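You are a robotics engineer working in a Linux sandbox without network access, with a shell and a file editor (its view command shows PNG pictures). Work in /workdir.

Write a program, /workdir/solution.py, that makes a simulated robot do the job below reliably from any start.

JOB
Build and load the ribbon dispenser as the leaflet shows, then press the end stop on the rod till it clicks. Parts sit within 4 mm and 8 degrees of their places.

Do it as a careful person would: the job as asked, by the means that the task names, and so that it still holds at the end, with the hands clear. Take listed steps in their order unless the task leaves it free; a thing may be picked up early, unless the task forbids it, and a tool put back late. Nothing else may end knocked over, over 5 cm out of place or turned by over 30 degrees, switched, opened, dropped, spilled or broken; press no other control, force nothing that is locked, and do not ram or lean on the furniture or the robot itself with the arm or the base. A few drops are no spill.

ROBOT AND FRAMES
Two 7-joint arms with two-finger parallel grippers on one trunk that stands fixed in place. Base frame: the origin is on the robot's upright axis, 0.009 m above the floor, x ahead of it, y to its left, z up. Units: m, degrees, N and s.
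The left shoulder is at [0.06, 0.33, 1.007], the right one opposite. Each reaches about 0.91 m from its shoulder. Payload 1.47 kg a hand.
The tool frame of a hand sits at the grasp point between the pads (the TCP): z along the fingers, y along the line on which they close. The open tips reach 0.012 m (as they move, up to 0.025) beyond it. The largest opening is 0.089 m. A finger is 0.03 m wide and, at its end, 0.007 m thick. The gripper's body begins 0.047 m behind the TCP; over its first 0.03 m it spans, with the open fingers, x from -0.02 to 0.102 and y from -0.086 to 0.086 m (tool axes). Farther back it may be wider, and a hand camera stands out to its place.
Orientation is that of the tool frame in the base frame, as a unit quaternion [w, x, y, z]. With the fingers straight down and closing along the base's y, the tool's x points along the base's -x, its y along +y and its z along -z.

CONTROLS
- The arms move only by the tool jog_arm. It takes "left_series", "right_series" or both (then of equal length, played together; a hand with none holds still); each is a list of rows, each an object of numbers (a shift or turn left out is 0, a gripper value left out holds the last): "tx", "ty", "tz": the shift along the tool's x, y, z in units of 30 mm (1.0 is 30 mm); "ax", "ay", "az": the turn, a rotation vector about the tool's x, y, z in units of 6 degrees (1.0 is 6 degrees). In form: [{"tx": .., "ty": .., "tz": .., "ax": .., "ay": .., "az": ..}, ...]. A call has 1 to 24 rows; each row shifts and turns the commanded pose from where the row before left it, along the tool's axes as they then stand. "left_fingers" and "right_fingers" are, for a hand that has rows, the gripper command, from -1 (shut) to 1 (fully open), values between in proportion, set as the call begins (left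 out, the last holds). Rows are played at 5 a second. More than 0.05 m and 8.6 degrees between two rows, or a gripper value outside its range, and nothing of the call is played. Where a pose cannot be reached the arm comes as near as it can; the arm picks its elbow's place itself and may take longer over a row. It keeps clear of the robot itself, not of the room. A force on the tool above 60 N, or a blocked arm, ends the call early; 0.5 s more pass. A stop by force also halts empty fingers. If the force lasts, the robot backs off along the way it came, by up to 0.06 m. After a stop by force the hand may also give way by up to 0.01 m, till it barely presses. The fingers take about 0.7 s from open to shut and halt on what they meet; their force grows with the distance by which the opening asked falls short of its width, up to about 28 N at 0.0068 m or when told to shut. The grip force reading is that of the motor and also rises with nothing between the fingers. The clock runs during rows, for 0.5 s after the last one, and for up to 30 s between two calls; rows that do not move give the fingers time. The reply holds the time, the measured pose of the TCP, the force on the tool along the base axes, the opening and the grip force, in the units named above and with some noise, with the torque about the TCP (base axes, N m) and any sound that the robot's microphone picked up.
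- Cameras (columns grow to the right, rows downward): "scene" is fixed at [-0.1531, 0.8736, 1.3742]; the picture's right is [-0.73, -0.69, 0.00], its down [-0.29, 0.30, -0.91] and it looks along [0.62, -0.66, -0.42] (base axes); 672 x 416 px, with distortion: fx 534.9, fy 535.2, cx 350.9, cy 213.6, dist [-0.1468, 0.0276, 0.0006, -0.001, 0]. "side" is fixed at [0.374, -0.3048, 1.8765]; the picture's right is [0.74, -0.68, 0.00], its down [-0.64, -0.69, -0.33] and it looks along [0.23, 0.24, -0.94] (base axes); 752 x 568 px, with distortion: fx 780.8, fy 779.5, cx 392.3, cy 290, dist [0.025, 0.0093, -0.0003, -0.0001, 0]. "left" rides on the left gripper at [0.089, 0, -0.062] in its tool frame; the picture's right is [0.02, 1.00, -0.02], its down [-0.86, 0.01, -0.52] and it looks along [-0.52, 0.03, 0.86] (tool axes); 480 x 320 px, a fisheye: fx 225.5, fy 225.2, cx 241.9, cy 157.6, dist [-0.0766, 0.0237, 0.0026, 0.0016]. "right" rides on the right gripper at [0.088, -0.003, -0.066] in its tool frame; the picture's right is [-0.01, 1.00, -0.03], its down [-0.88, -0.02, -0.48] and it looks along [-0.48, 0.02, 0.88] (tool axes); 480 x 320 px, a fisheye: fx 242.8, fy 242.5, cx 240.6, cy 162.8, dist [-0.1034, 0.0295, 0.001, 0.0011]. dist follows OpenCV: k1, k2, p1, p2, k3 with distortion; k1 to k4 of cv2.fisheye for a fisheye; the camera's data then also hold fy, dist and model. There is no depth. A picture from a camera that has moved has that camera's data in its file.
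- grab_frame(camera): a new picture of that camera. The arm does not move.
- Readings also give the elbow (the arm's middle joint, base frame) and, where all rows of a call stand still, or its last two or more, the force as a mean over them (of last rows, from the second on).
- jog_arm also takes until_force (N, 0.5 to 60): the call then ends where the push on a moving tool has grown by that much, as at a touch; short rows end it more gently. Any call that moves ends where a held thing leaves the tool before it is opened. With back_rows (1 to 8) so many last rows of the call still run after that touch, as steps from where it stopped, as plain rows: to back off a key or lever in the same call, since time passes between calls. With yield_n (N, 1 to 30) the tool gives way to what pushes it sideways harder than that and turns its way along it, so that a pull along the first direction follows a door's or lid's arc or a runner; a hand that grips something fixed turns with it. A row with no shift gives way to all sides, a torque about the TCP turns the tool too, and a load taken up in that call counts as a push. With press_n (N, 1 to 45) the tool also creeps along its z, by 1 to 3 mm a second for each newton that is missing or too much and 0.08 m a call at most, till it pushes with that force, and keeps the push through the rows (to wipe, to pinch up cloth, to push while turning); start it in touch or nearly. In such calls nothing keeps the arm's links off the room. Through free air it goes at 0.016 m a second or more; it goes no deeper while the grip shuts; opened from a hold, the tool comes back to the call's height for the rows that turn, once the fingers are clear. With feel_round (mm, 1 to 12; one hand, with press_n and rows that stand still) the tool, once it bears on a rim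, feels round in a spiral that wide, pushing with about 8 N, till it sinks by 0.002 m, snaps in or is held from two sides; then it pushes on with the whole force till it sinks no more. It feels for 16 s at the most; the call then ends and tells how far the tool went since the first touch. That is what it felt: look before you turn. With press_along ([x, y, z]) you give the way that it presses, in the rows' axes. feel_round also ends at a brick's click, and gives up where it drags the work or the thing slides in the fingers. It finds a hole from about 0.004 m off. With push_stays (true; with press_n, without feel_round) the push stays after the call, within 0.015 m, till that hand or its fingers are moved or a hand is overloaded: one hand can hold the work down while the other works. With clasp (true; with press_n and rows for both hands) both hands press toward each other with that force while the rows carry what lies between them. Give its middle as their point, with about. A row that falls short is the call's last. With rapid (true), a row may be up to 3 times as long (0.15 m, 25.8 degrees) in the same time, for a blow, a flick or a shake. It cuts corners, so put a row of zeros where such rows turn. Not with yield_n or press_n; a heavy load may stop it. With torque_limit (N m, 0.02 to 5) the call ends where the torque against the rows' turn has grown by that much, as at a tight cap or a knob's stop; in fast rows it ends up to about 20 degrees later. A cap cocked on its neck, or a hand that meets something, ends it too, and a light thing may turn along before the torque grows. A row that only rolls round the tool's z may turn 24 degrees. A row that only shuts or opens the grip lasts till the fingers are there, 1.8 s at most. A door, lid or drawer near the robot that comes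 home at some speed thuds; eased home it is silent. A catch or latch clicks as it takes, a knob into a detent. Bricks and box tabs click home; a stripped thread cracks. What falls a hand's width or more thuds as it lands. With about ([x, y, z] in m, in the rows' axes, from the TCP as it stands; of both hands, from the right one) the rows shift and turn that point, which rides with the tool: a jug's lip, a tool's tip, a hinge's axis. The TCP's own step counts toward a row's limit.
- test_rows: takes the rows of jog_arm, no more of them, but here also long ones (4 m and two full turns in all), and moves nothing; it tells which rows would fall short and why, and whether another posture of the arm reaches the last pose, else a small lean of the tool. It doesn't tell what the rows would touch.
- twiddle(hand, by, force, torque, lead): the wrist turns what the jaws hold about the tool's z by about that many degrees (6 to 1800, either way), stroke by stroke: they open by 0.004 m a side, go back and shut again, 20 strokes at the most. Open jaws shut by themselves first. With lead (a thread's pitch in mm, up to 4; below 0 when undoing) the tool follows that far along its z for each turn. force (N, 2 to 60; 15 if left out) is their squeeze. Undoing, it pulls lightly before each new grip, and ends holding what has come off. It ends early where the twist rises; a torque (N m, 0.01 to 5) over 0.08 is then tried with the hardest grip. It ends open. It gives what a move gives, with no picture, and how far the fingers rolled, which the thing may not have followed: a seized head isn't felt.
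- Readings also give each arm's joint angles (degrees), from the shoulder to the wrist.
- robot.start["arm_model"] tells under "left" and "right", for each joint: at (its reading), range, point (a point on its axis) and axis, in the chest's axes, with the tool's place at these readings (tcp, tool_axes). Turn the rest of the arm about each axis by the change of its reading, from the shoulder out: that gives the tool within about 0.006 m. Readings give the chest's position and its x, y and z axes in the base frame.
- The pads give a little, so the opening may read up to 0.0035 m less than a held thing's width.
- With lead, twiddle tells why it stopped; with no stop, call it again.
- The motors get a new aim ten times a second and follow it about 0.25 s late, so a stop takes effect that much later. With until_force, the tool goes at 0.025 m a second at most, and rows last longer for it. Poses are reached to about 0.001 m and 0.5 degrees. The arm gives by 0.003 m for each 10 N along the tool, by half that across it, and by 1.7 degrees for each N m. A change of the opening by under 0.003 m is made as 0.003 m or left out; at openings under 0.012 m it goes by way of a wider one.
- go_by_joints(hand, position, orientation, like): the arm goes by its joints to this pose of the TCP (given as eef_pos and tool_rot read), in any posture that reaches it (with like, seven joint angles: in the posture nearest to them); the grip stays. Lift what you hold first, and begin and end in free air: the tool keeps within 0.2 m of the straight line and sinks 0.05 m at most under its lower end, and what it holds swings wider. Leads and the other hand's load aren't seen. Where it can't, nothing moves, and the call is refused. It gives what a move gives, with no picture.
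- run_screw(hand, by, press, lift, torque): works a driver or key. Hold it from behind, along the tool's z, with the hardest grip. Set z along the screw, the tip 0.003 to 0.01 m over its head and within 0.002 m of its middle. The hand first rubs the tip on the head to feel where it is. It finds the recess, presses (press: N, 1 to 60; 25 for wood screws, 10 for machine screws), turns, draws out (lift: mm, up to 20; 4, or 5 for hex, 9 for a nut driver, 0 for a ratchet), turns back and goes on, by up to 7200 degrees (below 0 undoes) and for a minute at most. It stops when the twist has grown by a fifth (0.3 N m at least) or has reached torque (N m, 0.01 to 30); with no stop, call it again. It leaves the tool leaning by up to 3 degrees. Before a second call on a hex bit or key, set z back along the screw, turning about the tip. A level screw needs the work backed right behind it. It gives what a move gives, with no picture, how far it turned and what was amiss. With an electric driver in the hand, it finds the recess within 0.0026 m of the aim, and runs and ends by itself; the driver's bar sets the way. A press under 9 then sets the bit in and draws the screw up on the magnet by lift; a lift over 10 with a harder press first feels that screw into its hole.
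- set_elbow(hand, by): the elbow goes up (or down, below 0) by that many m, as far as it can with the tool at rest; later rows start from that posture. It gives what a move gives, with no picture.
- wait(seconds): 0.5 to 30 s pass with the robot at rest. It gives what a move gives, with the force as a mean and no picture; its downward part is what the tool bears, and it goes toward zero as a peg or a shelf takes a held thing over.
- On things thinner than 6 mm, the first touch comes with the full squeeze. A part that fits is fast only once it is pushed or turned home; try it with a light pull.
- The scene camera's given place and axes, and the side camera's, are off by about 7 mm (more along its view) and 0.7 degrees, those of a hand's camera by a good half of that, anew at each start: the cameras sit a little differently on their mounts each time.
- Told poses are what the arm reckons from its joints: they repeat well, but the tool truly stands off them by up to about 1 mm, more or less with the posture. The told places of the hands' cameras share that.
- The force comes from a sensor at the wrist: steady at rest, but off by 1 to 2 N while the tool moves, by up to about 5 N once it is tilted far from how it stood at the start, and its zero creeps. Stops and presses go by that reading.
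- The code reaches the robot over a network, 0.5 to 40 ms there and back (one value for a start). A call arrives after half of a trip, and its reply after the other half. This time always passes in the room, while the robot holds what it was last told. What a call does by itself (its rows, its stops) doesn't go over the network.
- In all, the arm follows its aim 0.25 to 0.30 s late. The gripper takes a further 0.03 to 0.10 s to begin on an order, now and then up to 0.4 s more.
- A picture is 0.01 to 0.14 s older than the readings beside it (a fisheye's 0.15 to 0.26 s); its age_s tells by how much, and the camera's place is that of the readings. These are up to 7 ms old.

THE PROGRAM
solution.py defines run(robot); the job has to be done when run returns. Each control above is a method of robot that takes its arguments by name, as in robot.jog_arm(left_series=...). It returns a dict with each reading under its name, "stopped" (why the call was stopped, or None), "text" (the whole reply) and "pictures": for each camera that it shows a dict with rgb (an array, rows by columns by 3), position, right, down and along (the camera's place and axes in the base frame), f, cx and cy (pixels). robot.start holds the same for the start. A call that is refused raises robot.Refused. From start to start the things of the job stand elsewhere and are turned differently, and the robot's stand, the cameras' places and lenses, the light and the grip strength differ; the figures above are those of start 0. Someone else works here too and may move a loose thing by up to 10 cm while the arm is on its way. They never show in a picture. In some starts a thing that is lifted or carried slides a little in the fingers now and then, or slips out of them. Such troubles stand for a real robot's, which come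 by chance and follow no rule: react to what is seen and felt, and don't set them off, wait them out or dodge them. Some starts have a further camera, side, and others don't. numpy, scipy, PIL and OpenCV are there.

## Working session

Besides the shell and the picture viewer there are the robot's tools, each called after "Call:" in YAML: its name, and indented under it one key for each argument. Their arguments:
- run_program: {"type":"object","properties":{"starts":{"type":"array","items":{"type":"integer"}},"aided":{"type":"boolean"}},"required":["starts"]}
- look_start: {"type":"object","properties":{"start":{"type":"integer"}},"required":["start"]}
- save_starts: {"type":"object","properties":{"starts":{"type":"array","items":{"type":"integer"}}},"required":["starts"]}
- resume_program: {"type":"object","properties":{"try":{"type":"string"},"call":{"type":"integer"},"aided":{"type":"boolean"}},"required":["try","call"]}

Start 0 reads:
time: 0.0
left_eef_pos: [0.4369, 0.1536, 1.0194]
left_tool_rot: [-0.001, 0.0, 1.0, 0.0]
left_contact_force: [0.0, 0.0, 0.0]
left_torque: [0.0, 0.0, 0.0]
left_gripper_width: 0.0887
left_grasp_force: 0.0
left_joint angles: [49.1, -12.8, -21.8, 120.8, -5.0, 71.2, -150.6]
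left_elbow: [0.0631, 0.356, 1.3041]
right_eef_pos: [0.4425, -0.6766, 1.0084]
right_tool_rot: [0.0, 0.0, 1.0, 0.0]
right_contact_force: [0.0, 0.0, 0.0]
right_torque: [0.0, 0.0, 0.0]
right_gripper_width: 0.0887
right_grasp_force: 0.0
right_joint angles: [-22.4, 8.1, -21.2, 100.9, 3.1, 71.5, 135.6]
right_elbow: [0.136, -0.382, 1.2901]
chest position: [0.0003, -0.0001, 1.0072]
chest axes: [[1.0, -0.0005, 0.0], [0.0005, 1.0, 0.0], [0.0, 0.0, 1.0]]
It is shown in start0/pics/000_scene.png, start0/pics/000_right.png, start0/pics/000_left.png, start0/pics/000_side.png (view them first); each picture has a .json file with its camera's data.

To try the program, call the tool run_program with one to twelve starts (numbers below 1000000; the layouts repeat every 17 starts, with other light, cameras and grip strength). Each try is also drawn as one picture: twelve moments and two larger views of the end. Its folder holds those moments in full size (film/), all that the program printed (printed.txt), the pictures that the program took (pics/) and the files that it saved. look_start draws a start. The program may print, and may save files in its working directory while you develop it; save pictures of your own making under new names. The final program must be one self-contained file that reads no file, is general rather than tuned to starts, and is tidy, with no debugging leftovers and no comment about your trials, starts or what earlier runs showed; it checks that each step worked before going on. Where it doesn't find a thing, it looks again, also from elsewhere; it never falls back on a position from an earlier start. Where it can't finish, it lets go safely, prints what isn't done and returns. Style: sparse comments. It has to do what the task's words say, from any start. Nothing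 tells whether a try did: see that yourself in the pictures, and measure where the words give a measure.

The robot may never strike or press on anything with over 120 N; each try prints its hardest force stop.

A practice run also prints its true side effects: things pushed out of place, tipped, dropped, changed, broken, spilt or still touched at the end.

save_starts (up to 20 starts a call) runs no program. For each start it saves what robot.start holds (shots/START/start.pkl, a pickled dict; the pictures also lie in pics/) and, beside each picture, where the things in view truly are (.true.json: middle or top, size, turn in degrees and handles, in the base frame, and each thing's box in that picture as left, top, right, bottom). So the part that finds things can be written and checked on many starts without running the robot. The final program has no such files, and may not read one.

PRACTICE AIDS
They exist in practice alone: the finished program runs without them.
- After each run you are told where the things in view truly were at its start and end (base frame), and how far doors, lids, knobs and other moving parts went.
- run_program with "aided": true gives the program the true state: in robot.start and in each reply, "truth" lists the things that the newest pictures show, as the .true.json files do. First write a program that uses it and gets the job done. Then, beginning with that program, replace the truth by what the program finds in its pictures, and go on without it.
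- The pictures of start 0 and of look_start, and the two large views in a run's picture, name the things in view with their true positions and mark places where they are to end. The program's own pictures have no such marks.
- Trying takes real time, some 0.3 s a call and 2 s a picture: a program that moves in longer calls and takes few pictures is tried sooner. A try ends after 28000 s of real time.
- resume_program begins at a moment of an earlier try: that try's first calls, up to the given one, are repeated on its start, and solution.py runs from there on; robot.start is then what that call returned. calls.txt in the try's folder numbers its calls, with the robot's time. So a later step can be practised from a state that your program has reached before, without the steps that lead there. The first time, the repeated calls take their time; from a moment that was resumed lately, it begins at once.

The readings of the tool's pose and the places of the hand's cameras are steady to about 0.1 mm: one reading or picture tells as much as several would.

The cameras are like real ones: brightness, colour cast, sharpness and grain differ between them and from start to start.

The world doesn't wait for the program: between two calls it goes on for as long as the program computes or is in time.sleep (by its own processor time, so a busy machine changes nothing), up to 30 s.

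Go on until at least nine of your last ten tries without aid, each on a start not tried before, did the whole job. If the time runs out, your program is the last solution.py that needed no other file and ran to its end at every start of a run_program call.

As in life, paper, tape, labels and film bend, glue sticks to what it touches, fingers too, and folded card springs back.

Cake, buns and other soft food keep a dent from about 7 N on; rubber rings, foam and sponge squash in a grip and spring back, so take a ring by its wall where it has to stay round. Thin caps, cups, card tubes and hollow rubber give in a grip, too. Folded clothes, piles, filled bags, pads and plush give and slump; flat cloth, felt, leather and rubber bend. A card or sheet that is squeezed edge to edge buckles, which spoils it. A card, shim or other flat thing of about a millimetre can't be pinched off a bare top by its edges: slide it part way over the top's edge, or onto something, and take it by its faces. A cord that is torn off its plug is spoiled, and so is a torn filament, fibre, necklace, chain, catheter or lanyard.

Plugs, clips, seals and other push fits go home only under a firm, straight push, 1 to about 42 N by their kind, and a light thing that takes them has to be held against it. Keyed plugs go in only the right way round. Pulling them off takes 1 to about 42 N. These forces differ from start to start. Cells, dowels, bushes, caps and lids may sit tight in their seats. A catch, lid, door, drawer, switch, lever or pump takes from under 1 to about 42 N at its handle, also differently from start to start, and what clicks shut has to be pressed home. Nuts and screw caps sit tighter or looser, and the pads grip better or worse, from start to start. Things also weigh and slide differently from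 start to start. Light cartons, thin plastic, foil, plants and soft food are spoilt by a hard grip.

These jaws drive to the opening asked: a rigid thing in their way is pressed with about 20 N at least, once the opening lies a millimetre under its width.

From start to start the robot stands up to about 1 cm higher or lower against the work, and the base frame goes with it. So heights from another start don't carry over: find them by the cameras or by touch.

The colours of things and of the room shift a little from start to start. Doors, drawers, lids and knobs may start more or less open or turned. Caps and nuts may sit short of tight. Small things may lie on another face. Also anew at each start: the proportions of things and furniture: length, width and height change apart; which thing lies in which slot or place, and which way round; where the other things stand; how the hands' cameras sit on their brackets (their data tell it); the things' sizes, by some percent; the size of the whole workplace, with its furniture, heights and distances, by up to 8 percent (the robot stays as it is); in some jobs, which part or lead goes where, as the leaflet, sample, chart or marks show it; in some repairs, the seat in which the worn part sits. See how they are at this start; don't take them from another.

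```bash
cd /workdir; ls -laR . | head -50; cat start0/pics/*.json; nproc; python3 -V; python3 -c "import cv2, numpy, scipy; print(cv2.__version__, numpy.__version__, scipy.__version__)"; pip list 2>/dev/null
```

```text
.:
total 16
drwxr-xr-x  4 agent agent 4096 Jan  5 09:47 .
drwxr-xr-x 22 root  root  4096 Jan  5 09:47 ..
drwxr-xr-x  2 agent agent 4096 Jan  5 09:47 pics
drwxr-xr-x  3 agent agent 4096 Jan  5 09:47 start0

./pics:
total 8
drwxr-xr-x 2 agent agent 4096 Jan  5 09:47 .
drwxr-xr-x 4 agent agent 4096 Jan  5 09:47 ..

./start0:
total 12
drwxr-xr-x 3 agent agent 4096 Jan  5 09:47 .
drwxr-xr-x 4 agent agent 4096 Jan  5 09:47 ..
drwxr-xr-x 2 agent agent 4096 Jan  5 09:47 pics

./start0/pics:
total 1624
drwxr-xr-x 2 agent agent   4096 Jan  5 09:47 .
drwxr-xr-x 3 agent agent   4096 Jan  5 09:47 ..
-rw-r--r-- 1 agent agent    270 Jan  1  1970 000_left.json
-rw-r--r-- 1 agent agent 263588 Jan  1  1970 000_left.png
-rw-r--r-- 1 agent agent    273 Jan  1  1970 000_right.json
-rw-r--r-- 1 agent agent 239563 Jan  1  1970 000_right.png
-rw-r--r-- 1 agent agent    278 Jan  1  1970 000_scene.json
-rw-r--r-- 1 agent agent 471328 Jan  1  1970 000_scene.png
-rw-r--r-- 1 agent agent    275 Jan  1  1970 000_side.json
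-rw-r--r-- 1 agent agent 655268 Jan  1  1970 000_side.png
{"position": [0.3464, 0.154, 1.081], "right": [-0.0254, 0.9995, 0.0174], "down": [0.8577, 0.0129, 0.514], "along": [0.5135, 0.028, -0.8576], "f": 225.5, "cx": 241.9, "cy": 157.6, "fy": 225.2, "dist": [-0.0766, 0.0237, 0.0026, 0.0016], "model": "fisheye", "age_s": 0.218}{"position": [0.3561, -0.6814, 1.0756], "right": [0.0088, 0.9995, 0.0288], "down": [0.8785, -0.0215, 0.4773], "along": [0.4776, 0.021, -0.8783], "f": 242.8, "cx": 240.6, "cy": 162.8, "fy": 242.5, "dist": [-0.1034, 0.0295, 0.001, 0.0011], "model": "fisheye", "age_s": 0.212}{"position": [-0.1531, 0.8736, 1.3742], "right": [-0.7285, -0.6851, 0.0], "down": [-0.2851, 0.3032, -0.9093], "along": [0.6229, -0.6624, -0.4162], "f": 534.9, "cx": 350.9, "cy": 213.6, "fy": 535.2, "dist": [-0.1468, 0.0276, 0.0006, -0.001, 0], "model": "radial", "age_s": 0.044}{"position": [0.374, -0.3048, 1.8765], "right": [0.7351, -0.6779, 0.0], "down": [-0.6393, -0.6932, -0.3329], "along": [0.2257, 0.2447, -0.943], "f": 780.8, "cx": 392.3, "cy": 290.0, "fy": 779.5, "dist": [0.025, 0.0093, -0.0003, -0.0001, 0], "model": "radial", "age_s": 0.041}2
Python 3.13.15
4.12.0 2.3.5 1.16.1
```

View /workdir/start0/pics/000_scene.png

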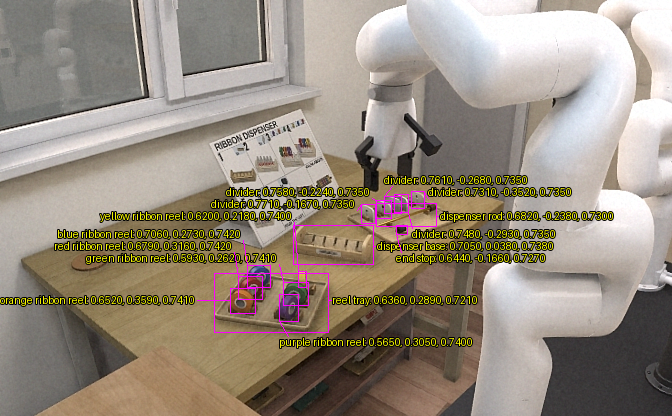

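View /workdir/start0/pics/000_side.png

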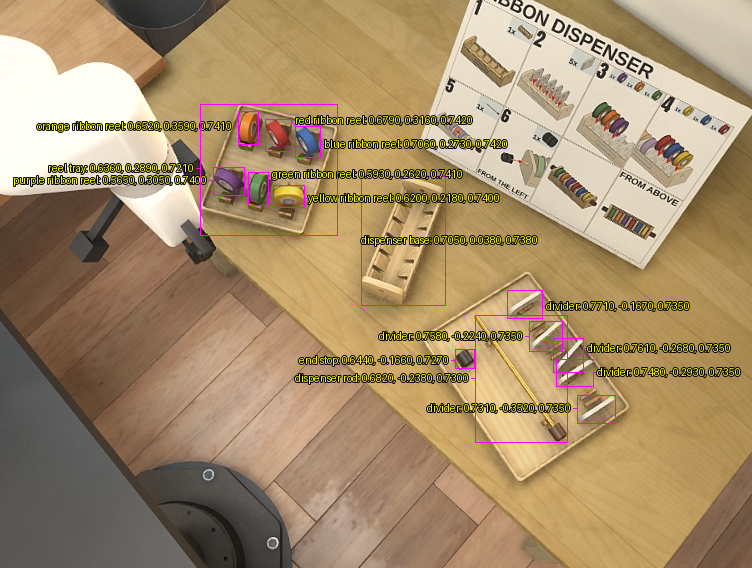

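View /workdir/start0/pics/000_left.png

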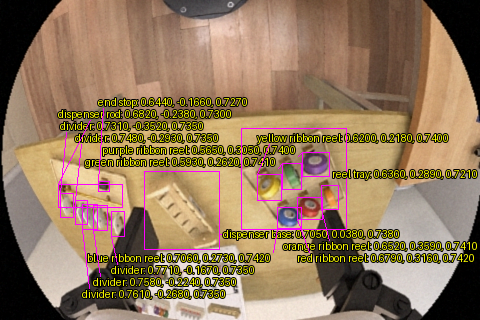

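View /workdir/start0/pics/000_right.png

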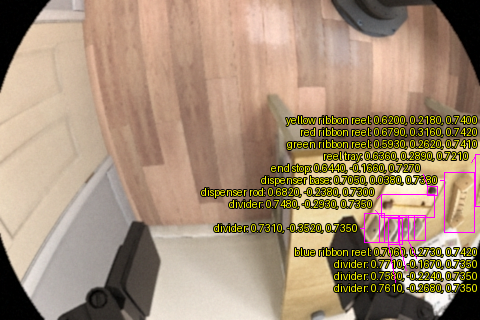

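Call:
save_starts:
  starts: [0,1,2,3,4,5,6,7,8,9,10,11,12,13,14,15,16,17,18,19]

```text
shots/0: start.pkl, pics/000_scene.true.json, pics/000_right.true.json, pics/000_left.true.json, pics/000_side.true.json
shots/1: start.pkl, pics/000_scene.true.json, pics/000_right.true.json, pics/000_left.true.json, pics/000_side.true.json
shots/2: start.pkl, pics/000_scene.true.json, pics/000_right.true.json, pics/000_left.true.json, pics/000_side.true.json
shots/3: start.pkl, pics/000_scene.true.json, pics/000_right.true.json, pics/000_left.true.json, pics/000_side.true.json
shots/4: start.pkl, pics/000_scene.true.json, pics/000_right.true.json, pics/000_left.true.json, pics/000_side.true.json
shots/5: start.pkl, pics/000_scene.true.json, pics/000_right.true.json, pics/000_left.true.json, pics/000_side.true.json
shots/6: start.pkl, pics/000_scene.true.json, pics/000_right.true.json, pics/000_left.true.json, pics/000_side.true.json
shots/7: start.pkl, pics/000_scene.true.json, pics/000_right.true.json, pics/000_left.true.json, pics/000_side.true.json
shots/8: start.pkl, pics/000_scene.true.json, pics/000_right.true.json, pics/000_left.true.json, pics/000_side.true.json
shots/9: start.pkl, pics/000_scene.true.json, pics/000_right.true.json, pics/000_left.true.json, pics/000_side.true.json
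shots/10: start.pkl, pics/000_scene.true.json, pics/000_right.true.json, pics/000_left.true.json, pics/000_side.true.json
shots/11: start.pkl, pics/000_scene.true.json, pics/000_right.true.json, pics/000_left.true.json, pics/000_side.true.json
shots/12: start.pkl, pics/000_scene.true.json, pics/000_right.true.json, pics/000_left.true.json, pics/000_side.true.json
shots/13: start.pkl, pics/000_scene.true.json, pics/000_right.true.json, pics/000_left.true.json, pics/000_side.true.json
shots/14: start.pkl, pics/000_scene.true.json, pics/000_right.true.json, pics/000_left.true.json, pics/000_side.true.json
shots/15: start.pkl, pics/000_scene.true.json, pics/000_right.true.json, pics/000_left.true.json, pics/000_side.true.json
shots/16: start.pkl, pics/000_scene.true.json, pics/000_right.true.json, pics/000_left.true.json, pics/000_side.true.json
shots/17: start.pkl, pics/000_scene.true.json, pics/000_right.true.json, pics/000_left.true.json, pics/000_side.true.json
shots/18: start.pkl, pics/000_scene.true.json, pics/000_right.true.json, pics/000_left.true.json, pics/000_side.true.json
shots/19: start.pkl, pics/000_scene.true.json, pics/000_right.true.json, pics/000_left.true.json, pics/000_side.true.json
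```

```bash
cd /workdir; ls shots/0 shots/0/pics; cat shots/0/pics/000_side.true.json; python3 -c "
import pickle
d=pickle.load(open('shots/0/start.pkl','rb'))
for k,v in d.items():
    if k=='pictures':
        for c,p in v.items(): print(c,{kk:(vv if kk!='rgb' else vv.shape) for kk,vv in p.items()})
    else: print(k,repr(v))
"
```

```text
shots/0:
pics
start.pkl

shots/0/pics:
000_left.json
000_left.png
000_left.true.json
000_right.json
000_right.png
000_right.true.json
000_scene.json
000_scene.png
000_scene.true.json
000_side.json
000_side.png
000_side.true.json
{"time_s": 0.0, "things": [{"name": "dispenser base", "centre": [0.705, 0.038, 0.738], "size": [0.191, 0.069, 0.054], "yaw": -153.0, "tilt": 0, "foot_top_z": [0.711, 0.765], "box": [361, 176, 445, 305]}, {"name": "green ribbon reel", "centre": [0.593, 0.262, 0.741], "size": [0.05, 0.05, 0.017], "yaw": 32.0, "tilt": 90, "foot_top_z": [0.716, 0.767], "box": [248, 172, 268, 205]}, {"name": "orange ribbon reel", "centre": [0.652, 0.359, 0.741], "size": [0.05, 0.05, 0.017], "yaw": 26.0, "tilt": 90, "foot_top_z": [0.716, 0.766], "box": [238, 111, 258, 144]}, {"name": "purple ribbon reel", "centre": [0.565, 0.305, 0.74], "size": [0.05, 0.05, 0.017], "yaw": -72.0, "tilt": 90, "foot_top_z": [0.715, 0.765], "box": [213, 167, 244, 195]}, {"name": "red ribbon reel", "centre": [0.679, 0.316, 0.742], "size": [0.05, 0.05, 0.017], "yaw": 83.0, "tilt": 90, "foot_top_z": [0.717, 0.767], "box": [265, 119, 291, 151]}, {"name": "blue ribbon reel", "centre": [0.706, 0.273, 0.742], "size": [0.05, 0.05, 0.017], "yaw": 88.0, "tilt": 90, "foot_top_z": [0.717, 0.767], "box": [295, 126, 320, 157]}, {"name": "yellow ribbon reel", "centre": [0.62, 0.218, 0.74], "size": [0.05, 0.05, 0.017], "yaw": -41.0, "tilt": 90, "foot_top_z": [0.715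, 0.765], "box": [273, 185, 304, 207]}, {"name": "divider", "centre": [0.771, -0.167, 0.735], "size": [0.006, 0.057, 0.04], "yaw": 80.0, "tilt": 0, "foot_top_z": [0.715, 0.755], "box": [507, 290, 542, 318]}, {"name": "divider", "centre": [0.758, -0.224, 0.735], "size": [0.006, 0.057, 0.04], "yaw": 87.0, "tilt": 0, "foot_top_z": [0.715, 0.755], "box": [529, 321, 562, 351]}, {"name": "divider", "centre": [0.761, -0.268, 0.735], "size": [0.006, 0.057, 0.04], "yaw": 95.0, "tilt": 0, "foot_top_z": [0.715, 0.755], "box": [553, 338, 583, 372]}, {"name": "divider", "centre": [0.748, -0.293, 0.735], "size": [0.006, 0.057, 0.04], "yaw": 80.0, "tilt": 0, "foot_top_z": [0.715, 0.755], "box": [556, 359, 593, 386]}, {"name": "divider", "centre": [0.731, -0.352, 0.735], "size": [0.006, 0.057, 0.04], "yaw": 79.0, "tilt": 0, "foot_top_z": [0.715, 0.755], "box": [577, 395, 615, 423]}, {"name": "dispenser rod", "centre": [0.682, -0.238, 0.73], "size": [0.02, 0.02, 0.225], "yaw": -56.0, "tilt": 90, "foot_top_z": [0.72, 0.741], "box": [474, 315, 567, 442]}, {"name": "end stop", "centre": [0.644, -0.166, 0.727], "size": [0.02, 0.02, 0.022], "yaw": -10.0, "tilt": 90, "foot_top_z": [0.717, 0.738], "box": [455, 349, 474, 368]}, {"name": "reel tray", "centre": [0.636, 0.289, 0.721], "size": [0.176, 0.204, 0.021], "yaw": -58.0, "tilt": 0, "foot_top_z": [0.711, 0.731], "box": [200, 104, 337, 235]}]}stopped None
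text 'time: 0.0\nleft_eef_pos: [0.4369, 0.1536, 1.0194]\nleft_tool_rot: [-0.001, 0.0, 1.0, 0.0]\nleft_contact_force: [0.0, 0.0, 0.0]\nleft_torque: [0.0, 0.0, 0.0]\nleft_gripper_width: 0.0887\nleft_grasp_force: 0.0\nleft_joint angles: [49.1, -12.8, -21.8, 120.8, -5.0, 71.2, -150.6]\nleft_elbow: [0.0631, 0.356, 1.3041]\nright_eef_pos: [0.4425, -0.6766, 1.0084]\nright_tool_rot: [0.0, 0.0, 1.0, 0.0]\nright_contact_force: [0.0, 0.0, 0.0]\nright_torque: [0.0, 0.0, 0.0]\nright_gripper_width: 0.0887\nright_grasp_force: 0.0\nright_joint angles: [-22.4, 8.1, -21.2, 100.9, 3.1, 71.5, 135.6]\nright_elbow: [0.136, -0.382, 1.2901]\nchest position: [0.0003, -0.0001, 1.0072]\nchest axes: [[1.0, -0.0005, 0.0], [0.0005, 1.0, 0.0], [0.0, 0.0, 1.0]]'
time 0.0
left_eef_pos [0.4369, 0.1536, 1.0194]
left_tool_rot [-0.001, 0.0, 1.0, 0.0]
left_contact_force [0.0, 0.0, 0.0]
left_torque [0.0, 0.0, 0.0]
left_gripper_width 0.0887
left_grasp_force 0.0
left_joint angles [49.1, -12.8, -21.8, 120.8, -5.0, 71.2, -150.6]
left_elbow [0.0631, 0.356, 1.3041]
right_eef_pos [0.4425, -0.6766, 1.0084]
right_tool_rot [0.0, 0.0, 1.0, 0.0]
right_contact_force [0.0, 0.0, 0.0]
right_torque [0.0, 0.0, 0.0]
right_gripper_width 0.0887
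right_grasp_force 0.0
right_joint angles [-22.4, 8.1, -21.2, 100.9, 3.1, 71.5, 135.6]
right_elbow [0.136, -0.382, 1.2901]
chest position [0.0003, -0.0001, 1.0072]
chest axes [[1.0, -0.0005, 0.0], [0.0005, 1.0, 0.0], [0.0, 0.0, 1.0]]
scene {'position': array([-0.1531,  0.8736,  1.3742]), 'right': array([-0.7285, -0.6851,  0.    ]), 'down': array([-0.2851,  0.3032, -0.9093]), 'along': array([ 0.6229, -0.6624, -0.4162]), 'f': 534.9, 'cx': 350.9, 'cy': 213.6, 'fy': 535.2, 'dist': array([-0.1468,  0.0276,  0.0006, -0.001 ,  0.    ]), 'model': 'radial', 'age_s': 0.044, 'rgb': (416, 672, 3)}
right {'position': array([ 0.3561, -0.6814,  1.0756]), 'right': array([0.0088, 0.9995, 0.0288]), 'down': array([ 0.8785, -0.0215,  0.4773]), 'along': array([ 0.4776,  0.021 , -0.8783]), 'f': 242.8, 'cx': 240.6, 'cy': 162.8, 'fy': 242.5, 'dist': array([-0.1034,  0.0295,  0.001 ,  0.0011]), 'model': 'fisheye', 'age_s': 0.212, 'rgb': (320, 480, 3)}
left {'position': array([0.3464, 0.154 , 1.081 ]), 'right': array([-0.0254,  0.9995,  0.0174]), 'down': array([0.8577, 0.0129, 0.514 ]), 'along': array([ 0.5135,  0.028 , -0.8576]), 'f': 225.5, 'cx': 241.9, 'cy': 157.6, 'fy': 225.2, 'dist': array([-0.0766,  0.0237,  0.0026,  0.0016]), 'model': 'fisheye', 'age_s': 0.218, 'rgb': (320, 480, 3)}
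side {'position': array([ 0.374 , -0.3048,  1.8765]), 'right': array([ 0.7351, -0.6779,  0.    ]), 'down': array([-0.6393, -0.6932, -0.3329]), 'along': array([ 0.2257,  0.2447, -0.943 ]), 'f': 780.8, 'cx': 392.3, 'cy': 290.0, 'fy': 779.5, 'dist': array([ 0.025 ,  0.0093, -0.0003, -0.0001,  0.    ]), 'model': 'radial', 'age_s': 0.041, 'rgb': (568, 752, 3)}
arm_model {'left': {'at': [49.08, -12.83, -21.85, 120.82, -5.0, 71.24, -150.59], 'range': [[-175.0, 175.0], [-116.0, 118.0], [-175.0, 175.0], [-3.0, 181.0], [-175.0, 175.0], [-95.0, 178.0], [-175.0, 175.0]], 'point': [[0.06, 0.33, 0.0], [0.06, 0.33, 0.0], [0.0174, 0.3792, 0.2857], [0.0633, 0.356, 0.2965], [0.3709, 0.1908, 0.2591], [0.3709, 0.1908, 0.2591], [0.437, 0.1536, 0.162]], 'axis': [[0.0, 0.0, -1.0], [0.7557, 0.6549, 0.0], [0.1454, -0.1678, -0.975], [0.4637, 0.8821, -0.0826], [-0.825, 0.4639, 0.3226], [0.4901, 0.8717, -0.0001], [0.001, -0.0005, 1.0]], 'slides': [False, False, False, False, False, False, False], 'tcp': [0.4369, 0.1537, 0.0122], 'tool_axes': [[-1.0, -0.0011, 0.001], [-0.0011, 1.0, 0.0005], [-0.001, 0.0005, -1.0]]}, 'right': {'at': [-22.39, 8.11, -21.22, 100.91, 3.07, 71.53, 135.59], 'range': [[-175.0, 175.0], [-116.0, 118.0], [-175.0, 175.0], [-3.0, 181.0], [-175.0, 175.0], [-95.0, 178.0], [-175.0, 175.0]], 'point': [[0.06, -0.33, 0.0], [0.06, -0.33, 0.0], [0.0982, -0.3458, 0.2901], [0.1358, -0.3818, 0.2832], [0.3884, -0.6232, 0.2482], [0.3884, -0.6232, 0.2482], [0.4427, -0.6764, 0.1512]], 'axis': [[0.0, 0.0, 1.0], [0.3809, 0.9246, 0.0], [0.1305, -0.0538, 0.99], [0.6864, 0.7255, -0.0511], [0.6778, -0.6636, -0.3165], [0.6995, 0.7147, -0.0003], [0.0, -0.0005, -1.0]], 'slides': [False, False, False, False, False, False, False], 'tcp': [0.4427, -0.6765, 0.0014], 'tool_axes': [[-1.0, -0.0004, 0.0], [-0.0004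, 1.0, -0.0005], [0.0, -0.0005, -1.0]]}}
```

```bash
cd /workdir; mkdir -p dev v; cat > dev/tab.py <<'E'
import pickle,json,glob,sys
import numpy as np
def truth(s):
    T={}
    for f in glob.glob(f'shots/{s}/pics/*.true.json'):
        for t in json.load(open(f))['things']:
            T[(t['name'],tuple(t['centre']))]=t
    return list(T.values())
if __name__=='__main__':
  for s in map(int,sys.argv[1:]):
    d=pickle.load(open(f'shots/{s}/start.pkl','rb'))
    print('==',s,d['left_eef_pos'],d['right_eef_pos'],d['chest position'],{c:(p['rgb'].shape[:2],p['f'],p['model']) for c,p in d['pictures'].items()})
    for t in sorted(truth(s),key=lambda t:t['name']):
        print('  ',t['name'],t['centre'],t['size'],t['yaw'],t['tilt'],t['foot_top_z'],{k:v for k,v in t.items() if k not in('name','centre','size','yaw','tilt','foot_top_z','box')})
E
python3 dev/tab.py 1 2 3 4 5 17
python3 -c "
import pickle,cv2
d=pickle.load(open('shots/0/start.pkl','rb'))
im=d['pictures']['side']['rgb'][:,:,::-1]
cv2.imwrite('v/a.png',cv2.resize(im[0:280,410:752],None,fx=4,fy=4,interpolation=cv2.INTER_CUBIC))
cv2.imwrite('v/b.png',cv2.resize(im[90:490,190:640],None,fx=3,fy=3,interpolation=cv2.INTER_CUBIC))
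"
```

```text
== 1 [0.468, 0.2577, 0.9913] [0.4406, -0.6788, 1.0165] [0.0001, -0.0, 1.0071] {'scene': ((416, 672), 503.9, 'radial'), 'right': ((320, 480), 241.1, 'fisheye'), 'left': ((320, 480), 240.8, 'fisheye'), 'side': ((568, 752), 716.5, 'radial')}
   blue ribbon reel [0.649, 0.299, 0.75] [0.051, 0.051, 0.017] 166.0 90 [0.725, 0.776] {}
   dispenser base [0.743, 0.033, 0.746] [0.194, 0.07, 0.055] -39.0 0 [0.719, 0.774] {}
   dispenser rod [0.684, -0.314, 0.739] [0.021, 0.021, 0.228] -156.0 90 [0.729, 0.749] {}
   divider [0.734, -0.235, 0.744] [0.006, 0.057, 0.041] 93.0 0 [0.724, 0.764] {}
   divider [0.746, -0.274, 0.744] [0.006, 0.057, 0.041] 94.0 0 [0.724, 0.764] {}
   divider [0.74, -0.325, 0.744] [0.006, 0.057, 0.041] 86.0 0 [0.724, 0.764] {}
   divider [0.764, -0.346, 0.744] [0.006, 0.057, 0.041] 98.0 0 [0.724, 0.764] {}
   divider [0.771, -0.389, 0.744] [0.006, 0.057, 0.041] 98.0 0 [0.724, 0.764] {}
   end stop [0.623, -0.256, 0.736] [0.021, 0.021, 0.023] -172.0 90 [0.725, 0.746] {}
   green ribbon reel [0.659, 0.35, 0.749] [0.051, 0.051, 0.017] -168.0 90 [0.724, 0.775] {}
   orange ribbon reel [0.761, 0.331, 0.749] [0.051, 0.051, 0.017] -91.0 90 [0.724, 0.774] {}
   purple ribbon reel [0.741, 0.229, 0.749] [0.051, 0.051, 0.017] 170.0 90 [0.724, 0.775] {}
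   red ribbon reel [0.751, 0.28, 0.75] [0.051, 0.051, 0.017] 169.0 90 [0.725, 0.775] {}
   reel tray [0.7, 0.289, 0.729] [0.179, 0.207, 0.021] -101.0 0 [0.719, 0.74] {}
   yellow ribbon reel [0.64, 0.248, 0.75] [0.051, 0.051, 0.017] 169.0 90 [0.725, 0.775] {}
== 2 [0.4458, 0.2692, 0.9804] [0.574, -0.1805, 0.9758] [-0.0001, 0.0, 1.0071] {'scene': ((416, 672), 514.0, 'radial'), 'right': ((320, 480), 245.7, 'fisheye'), 'left': ((320, 480), 223.8, 'fisheye'), 'side': ((568, 752), 638.2, 'radial')}
   blue ribbon reel [0.741, 0.387, 0.748] [0.054, 0.054, 0.018] -175.0 90 [0.721, 0.775] {}
   dispenser base [0.744, 0.057, 0.744] [0.205, 0.074, 0.058] -142.0 0 [0.715, 0.773] {}
   dispenser rod [0.684, -0.192, 0.736] [0.022, 0.022, 0.241] -163.0 90 [0.725, 0.747] {}
   divider [0.749, -0.077, 0.742] [0.006, 0.061, 0.043] 88.0 0 [0.72, 0.763] {}
   divider [0.762, -0.164, 0.742] [0.006, 0.061, 0.043] 89.0 0 [0.72, 0.763] {}
   divider [0.764, -0.191, 0.742] [0.006, 0.061, 0.043] 91.0 0 [0.72, 0.763] {}
   divider [0.76, -0.214, 0.742] [0.006, 0.061, 0.043] 96.0 0 [0.72, 0.763] {}
   divider [0.751, -0.267, 0.742] [0.006, 0.061, 0.043] 91.0 0 [0.72, 0.763] {}
   divider tray [0.699, -0.192, 0.725] [0.279, 0.219, 0.02] -89.0 0 [0.715, 0.736] {}
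   end stop [0.628, -0.123, 0.733] [0.022, 0.022, 0.024] -180.0 90 [0.722, 0.744] {}
   green ribbon reel [0.642, 0.268, 0.748] [0.054, 0.054, 0.018] -170.0 90 [0.721, 0.775] {}
   orange ribbon reel [0.632, 0.377, 0.748] [0.054, 0.054, 0.018] -175.0 90 [0.721, 0.775] {}
   purple ribbon reel [0.751, 0.278, 0.748] [0.054, 0.054, 0.018] -175.0 90 [0.721, 0.775] {}
   red ribbon reel [0.637, 0.323, 0.747] [0.054, 0.054, 0.018] -77.0 90 [0.72, 0.774] {}
   reel tray [0.692, 0.328, 0.726] [0.189, 0.219, 0.022] -85.0 0 [0.715, 0.737] {}
   yellow ribbon reel [0.746, 0.333, 0.747] [0.054, 0.054, 0.018] -71.0 90 [0.72, 0.774] {}
== 3 [0.4441, 0.2334, 1.0745] [0.4796, -0.6314, 1.0447] [-0.0001, -0.0, 1.0069] {'scene': ((416, 672), 524.4, 'radial'), 'right': ((320, 480), 219.1, 'fisheye'), 'left': ((320, 480), 237.2, 'fisheye'), 'side': ((568, 752), 734.9, 'radial')}
   blue ribbon reel [0.592, 0.404, 0.753] [0.05, 0.05, 0.017] -77.0 90 [0.728, 0.778] {}
   dispenser base [0.661, 0.165, 0.749] [0.192, 0.069, 0.054] -27.0 0 [0.722, 0.777] {}
   dispenser rod [0.658, -0.224, 0.742] [0.021, 0.021, 0.226] -16.0 90 [0.732, 0.752] {}
   divider [0.733, -0.127, 0.747] [0.006, 0.057, 0.04] 85.0 0 [0.727, 0.767] {}
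   divider [0.732, -0.173, 0.747] [0.006, 0.057, 0.04] 85.0 0 [0.727, 0.767] {}
   divider [0.728, -0.215, 0.747] [0.006, 0.057, 0.04] 83.0 0 [0.727, 0.767] {}
   divider [0.716, -0.248, 0.747] [0.006, 0.057, 0.04] 75.0 0 [0.727, 0.767] {}
   divider [0.713, -0.298, 0.747] [0.006, 0.057, 0.04] 97.0 0 [0.727, 0.767] {}
   end stop [0.611, -0.156, 0.739] [0.021, 0.021, 0.022] 175.0 90 [0.729, 0.75] {}
   green ribbon reel [0.699, 0.364, 0.753] [0.05, 0.05, 0.017] 118.0 90 [0.728, 0.779] {}
   orange ribbon reel [0.704, 0.313, 0.753] [0.05, 0.05, 0.017] -175.0 90 [0.728, 0.778] {}
   purple ribbon reel [0.597, 0.353, 0.754] [0.05, 0.05, 0.017] -88.0 90 [0.728, 0.779] {}
   red ribbon reel [0.694, 0.415, 0.752] [0.05, 0.05, 0.017] 84.0 90 [0.727, 0.777] {}
   reel tray [0.648, 0.358, 0.733] [0.177, 0.205, 0.021] -84.0 0 [0.722, 0.743] {}
   yellow ribbon reel [0.602, 0.302, 0.753] [0.05, 0.05, 0.017] -175.0 90 [0.728, 0.778] {}
== 4 [0.4712, 0.6421, 1.0205] [0.6035, -0.2768, 0.9801] [-0.0002, -0.0001, 1.0072] {'scene': ((416, 672), 506.3, 'radial'), 'right': ((320, 480), 218.1, 'fisheye'), 'left': ((320, 480), 221.8, 'fisheye'), 'side': ((568, 752), 695.6, 'radial')}
   blue ribbon reel [0.763, 0.134, 0.742] [0.052, 0.052, 0.017] -10.0 90 [0.716, 0.768] {}
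   dispenser base [0.724, -0.052, 0.738] [0.198, 0.071, 0.056] 57.0 0 [0.71, 0.766] {}
   dispenser rod [0.619, -0.396, 0.73] [0.021, 0.021, 0.233] 16.0 90 [0.72, 0.741] {}
   divider [0.698, -0.297, 0.736] [0.006, 0.059, 0.042] 89.0 0 [0.715, 0.756] {}
   divider [0.675, -0.372, 0.736] [0.006, 0.059, 0.042] 97.0 0 [0.715, 0.756] {}
   divider [0.696, -0.399, 0.736] [0.006, 0.059, 0.042] 88.0 0 [0.715, 0.756] {}
   divider [0.698, -0.427, 0.736] [0.006, 0.059, 0.042] 73.0 0 [0.715, 0.756] {}
   divider [0.697, -0.505, 0.736] [0.006, 0.059, 0.042] 101.0 0 [0.715, 0.756] {}
   divider tray [0.634, -0.396, 0.72] [0.269, 0.211, 0.02] -92.0 0 [0.71, 0.73] {}
   end stop [0.569, -0.326, 0.727] [0.021, 0.021, 0.023] 178.0 90 [0.716, 0.738] {}
   green ribbon reel [0.662, 0.195, 0.742] [0.052, 0.052, 0.017] -8.0 90 [0.716, 0.768] {}
   note card [0.492, 0.861, 0.75] [0.075, 0.1, 0.0] -3.0 0 [0.75, 0.75] {}
   orange ribbon reel [0.658, 0.142, 0.741] [0.052, 0.052, 0.017] 41.0 90 [0.715, 0.767] {}
   purple ribbon reel [0.771, 0.239, 0.742] [0.052, 0.052, 0.017] 46.0 90 [0.716, 0.768] {}
   red ribbon reel [0.767, 0.187, 0.741] [0.052, 0.052, 0.017] 51.0 90 [0.715, 0.767] {}
   yellow ribbon reel [0.666, 0.247, 0.742] [0.052, 0.052, 0.017] 52.0 90 [0.716, 0.768] {}
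== 5 [0.4105, 0.2139, 1.0853] [0.4706, -0.643, 1.0585] [-0.0001, 0.0001, 1.0071] {'scene': ((416, 672), 494.0, 'radial'), 'right': ((320, 480), 248.4, 'fisheye'), 'left': ((320, 480), 237.6, 'fisheye'), 'side': ((568, 752), 773.1, 'radial')}
   blue ribbon reel [0.799, 0.368, 0.759] [0.052, 0.052, 0.017] -133.0 90 [0.733, 0.785] {}
   dispenser base [0.683, 0.142, 0.755] [0.2, 0.072, 0.056] -16.0 0 [0.727, 0.783] {}
   dispenser rod [0.605, -0.244, 0.748] [0.021, 0.021, 0.234] -82.0 90 [0.737, 0.758] {}
   divider [0.711, -0.192, 0.753] [0.006, 0.059, 0.042] 67.0 0 [0.732, 0.774] {}
   divider [0.68, -0.252, 0.753] [0.006, 0.059, 0.042] 64.0 0 [0.732, 0.774] {}
   divider [0.676, -0.274, 0.753] [0.006, 0.059, 0.042] 67.0 0 [0.732, 0.774] {}
   divider [0.649, -0.328, 0.753] [0.006, 0.059, 0.042] 76.0 0 [0.732, 0.774] {}
   divider [0.62, -0.372, 0.753] [0.006, 0.059, 0.042] 79.0 0 [0.732, 0.774] {}
   end stop [0.582, -0.161, 0.745] [0.021, 0.021, 0.023] 157.0 90 [0.734, 0.755] {}
   green ribbon reel [0.783, 0.317, 0.758] [0.052, 0.052, 0.017] 56.0 90 [0.732, 0.784] {}
   orange ribbon reel [0.768, 0.266, 0.759] [0.052, 0.052, 0.017] -111.0 90 [0.733, 0.786] {}
   purple ribbon reel [0.666, 0.296, 0.758] [0.052, 0.052, 0.017] 72.0 90 [0.732, 0.784] {}
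   red ribbon reel [0.697, 0.398, 0.759] [0.052, 0.052, 0.017] 22.0 90 [0.733, 0.785] {}
   yellow ribbon reel [0.681, 0.347, 0.759] [0.052, 0.052, 0.017] -106.0 90 [0.733, 0.786] {}
== 17 [0.4663, 0.2606, 0.9651] [0.4422, -0.6769, 1.0086] [0.0, 0.0, 1.0069] {'scene': ((416, 672), 514.0, 'radial'), 'right': ((320, 480), 229.2, 'fisheye'), 'left': ((320, 480), 223.2, 'fisheye'), 'side': ((568, 752), 735.0, 'radial')}
   blue ribbon reel [0.706, 0.273, 0.742] [0.05, 0.05, 0.017] 89.0 90 [0.717, 0.767] {}
   dispenser base [0.705, 0.038, 0.738] [0.191, 0.069, 0.054] -153.0 0 [0.711, 0.765] {}
   dispenser rod [0.682, -0.238, 0.73] [0.02, 0.02, 0.225] -56.0 90 [0.72, 0.741] {}
   divider [0.771, -0.167, 0.735] [0.006, 0.057, 0.04] 80.0 0 [0.715, 0.755] {}
   divider [0.758, -0.224, 0.735] [0.006, 0.057, 0.04] 87.0 0 [0.715, 0.755] {}
   divider [0.761, -0.268, 0.735] [0.006, 0.057, 0.04] 95.0 0 [0.715, 0.755] {}
   divider [0.748, -0.293, 0.735] [0.006, 0.057, 0.04] 80.0 0 [0.715, 0.755] {}
   divider [0.731, -0.352, 0.735] [0.006, 0.057, 0.04] 79.0 0 [0.715, 0.755] {}
   end stop [0.644, -0.166, 0.727] [0.02, 0.02, 0.022] -10.0 90 [0.717, 0.738] {}
   green ribbon reel [0.593, 0.262, 0.741] [0.05, 0.05, 0.017] 32.0 90 [0.716, 0.767] {}
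   orange ribbon reel [0.652, 0.359, 0.741] [0.05, 0.05, 0.017] 26.0 90 [0.716, 0.766] {}
   purple ribbon reel [0.565, 0.305, 0.74] [0.05, 0.05, 0.017] -72.0 90 [0.715, 0.765] {}
   red ribbon reel [0.679, 0.316, 0.742] [0.05, 0.05, 0.017] 83.0 90 [0.717, 0.767] {}
   reel tray [0.636, 0.289, 0.721] [0.176, 0.204, 0.021] -58.0 0 [0.711, 0.731] {}
   yellow ribbon reel [0.62, 0.218, 0.74] [0.05, 0.05, 0.017] -41.0 90 [0.715, 0.765] {}
```

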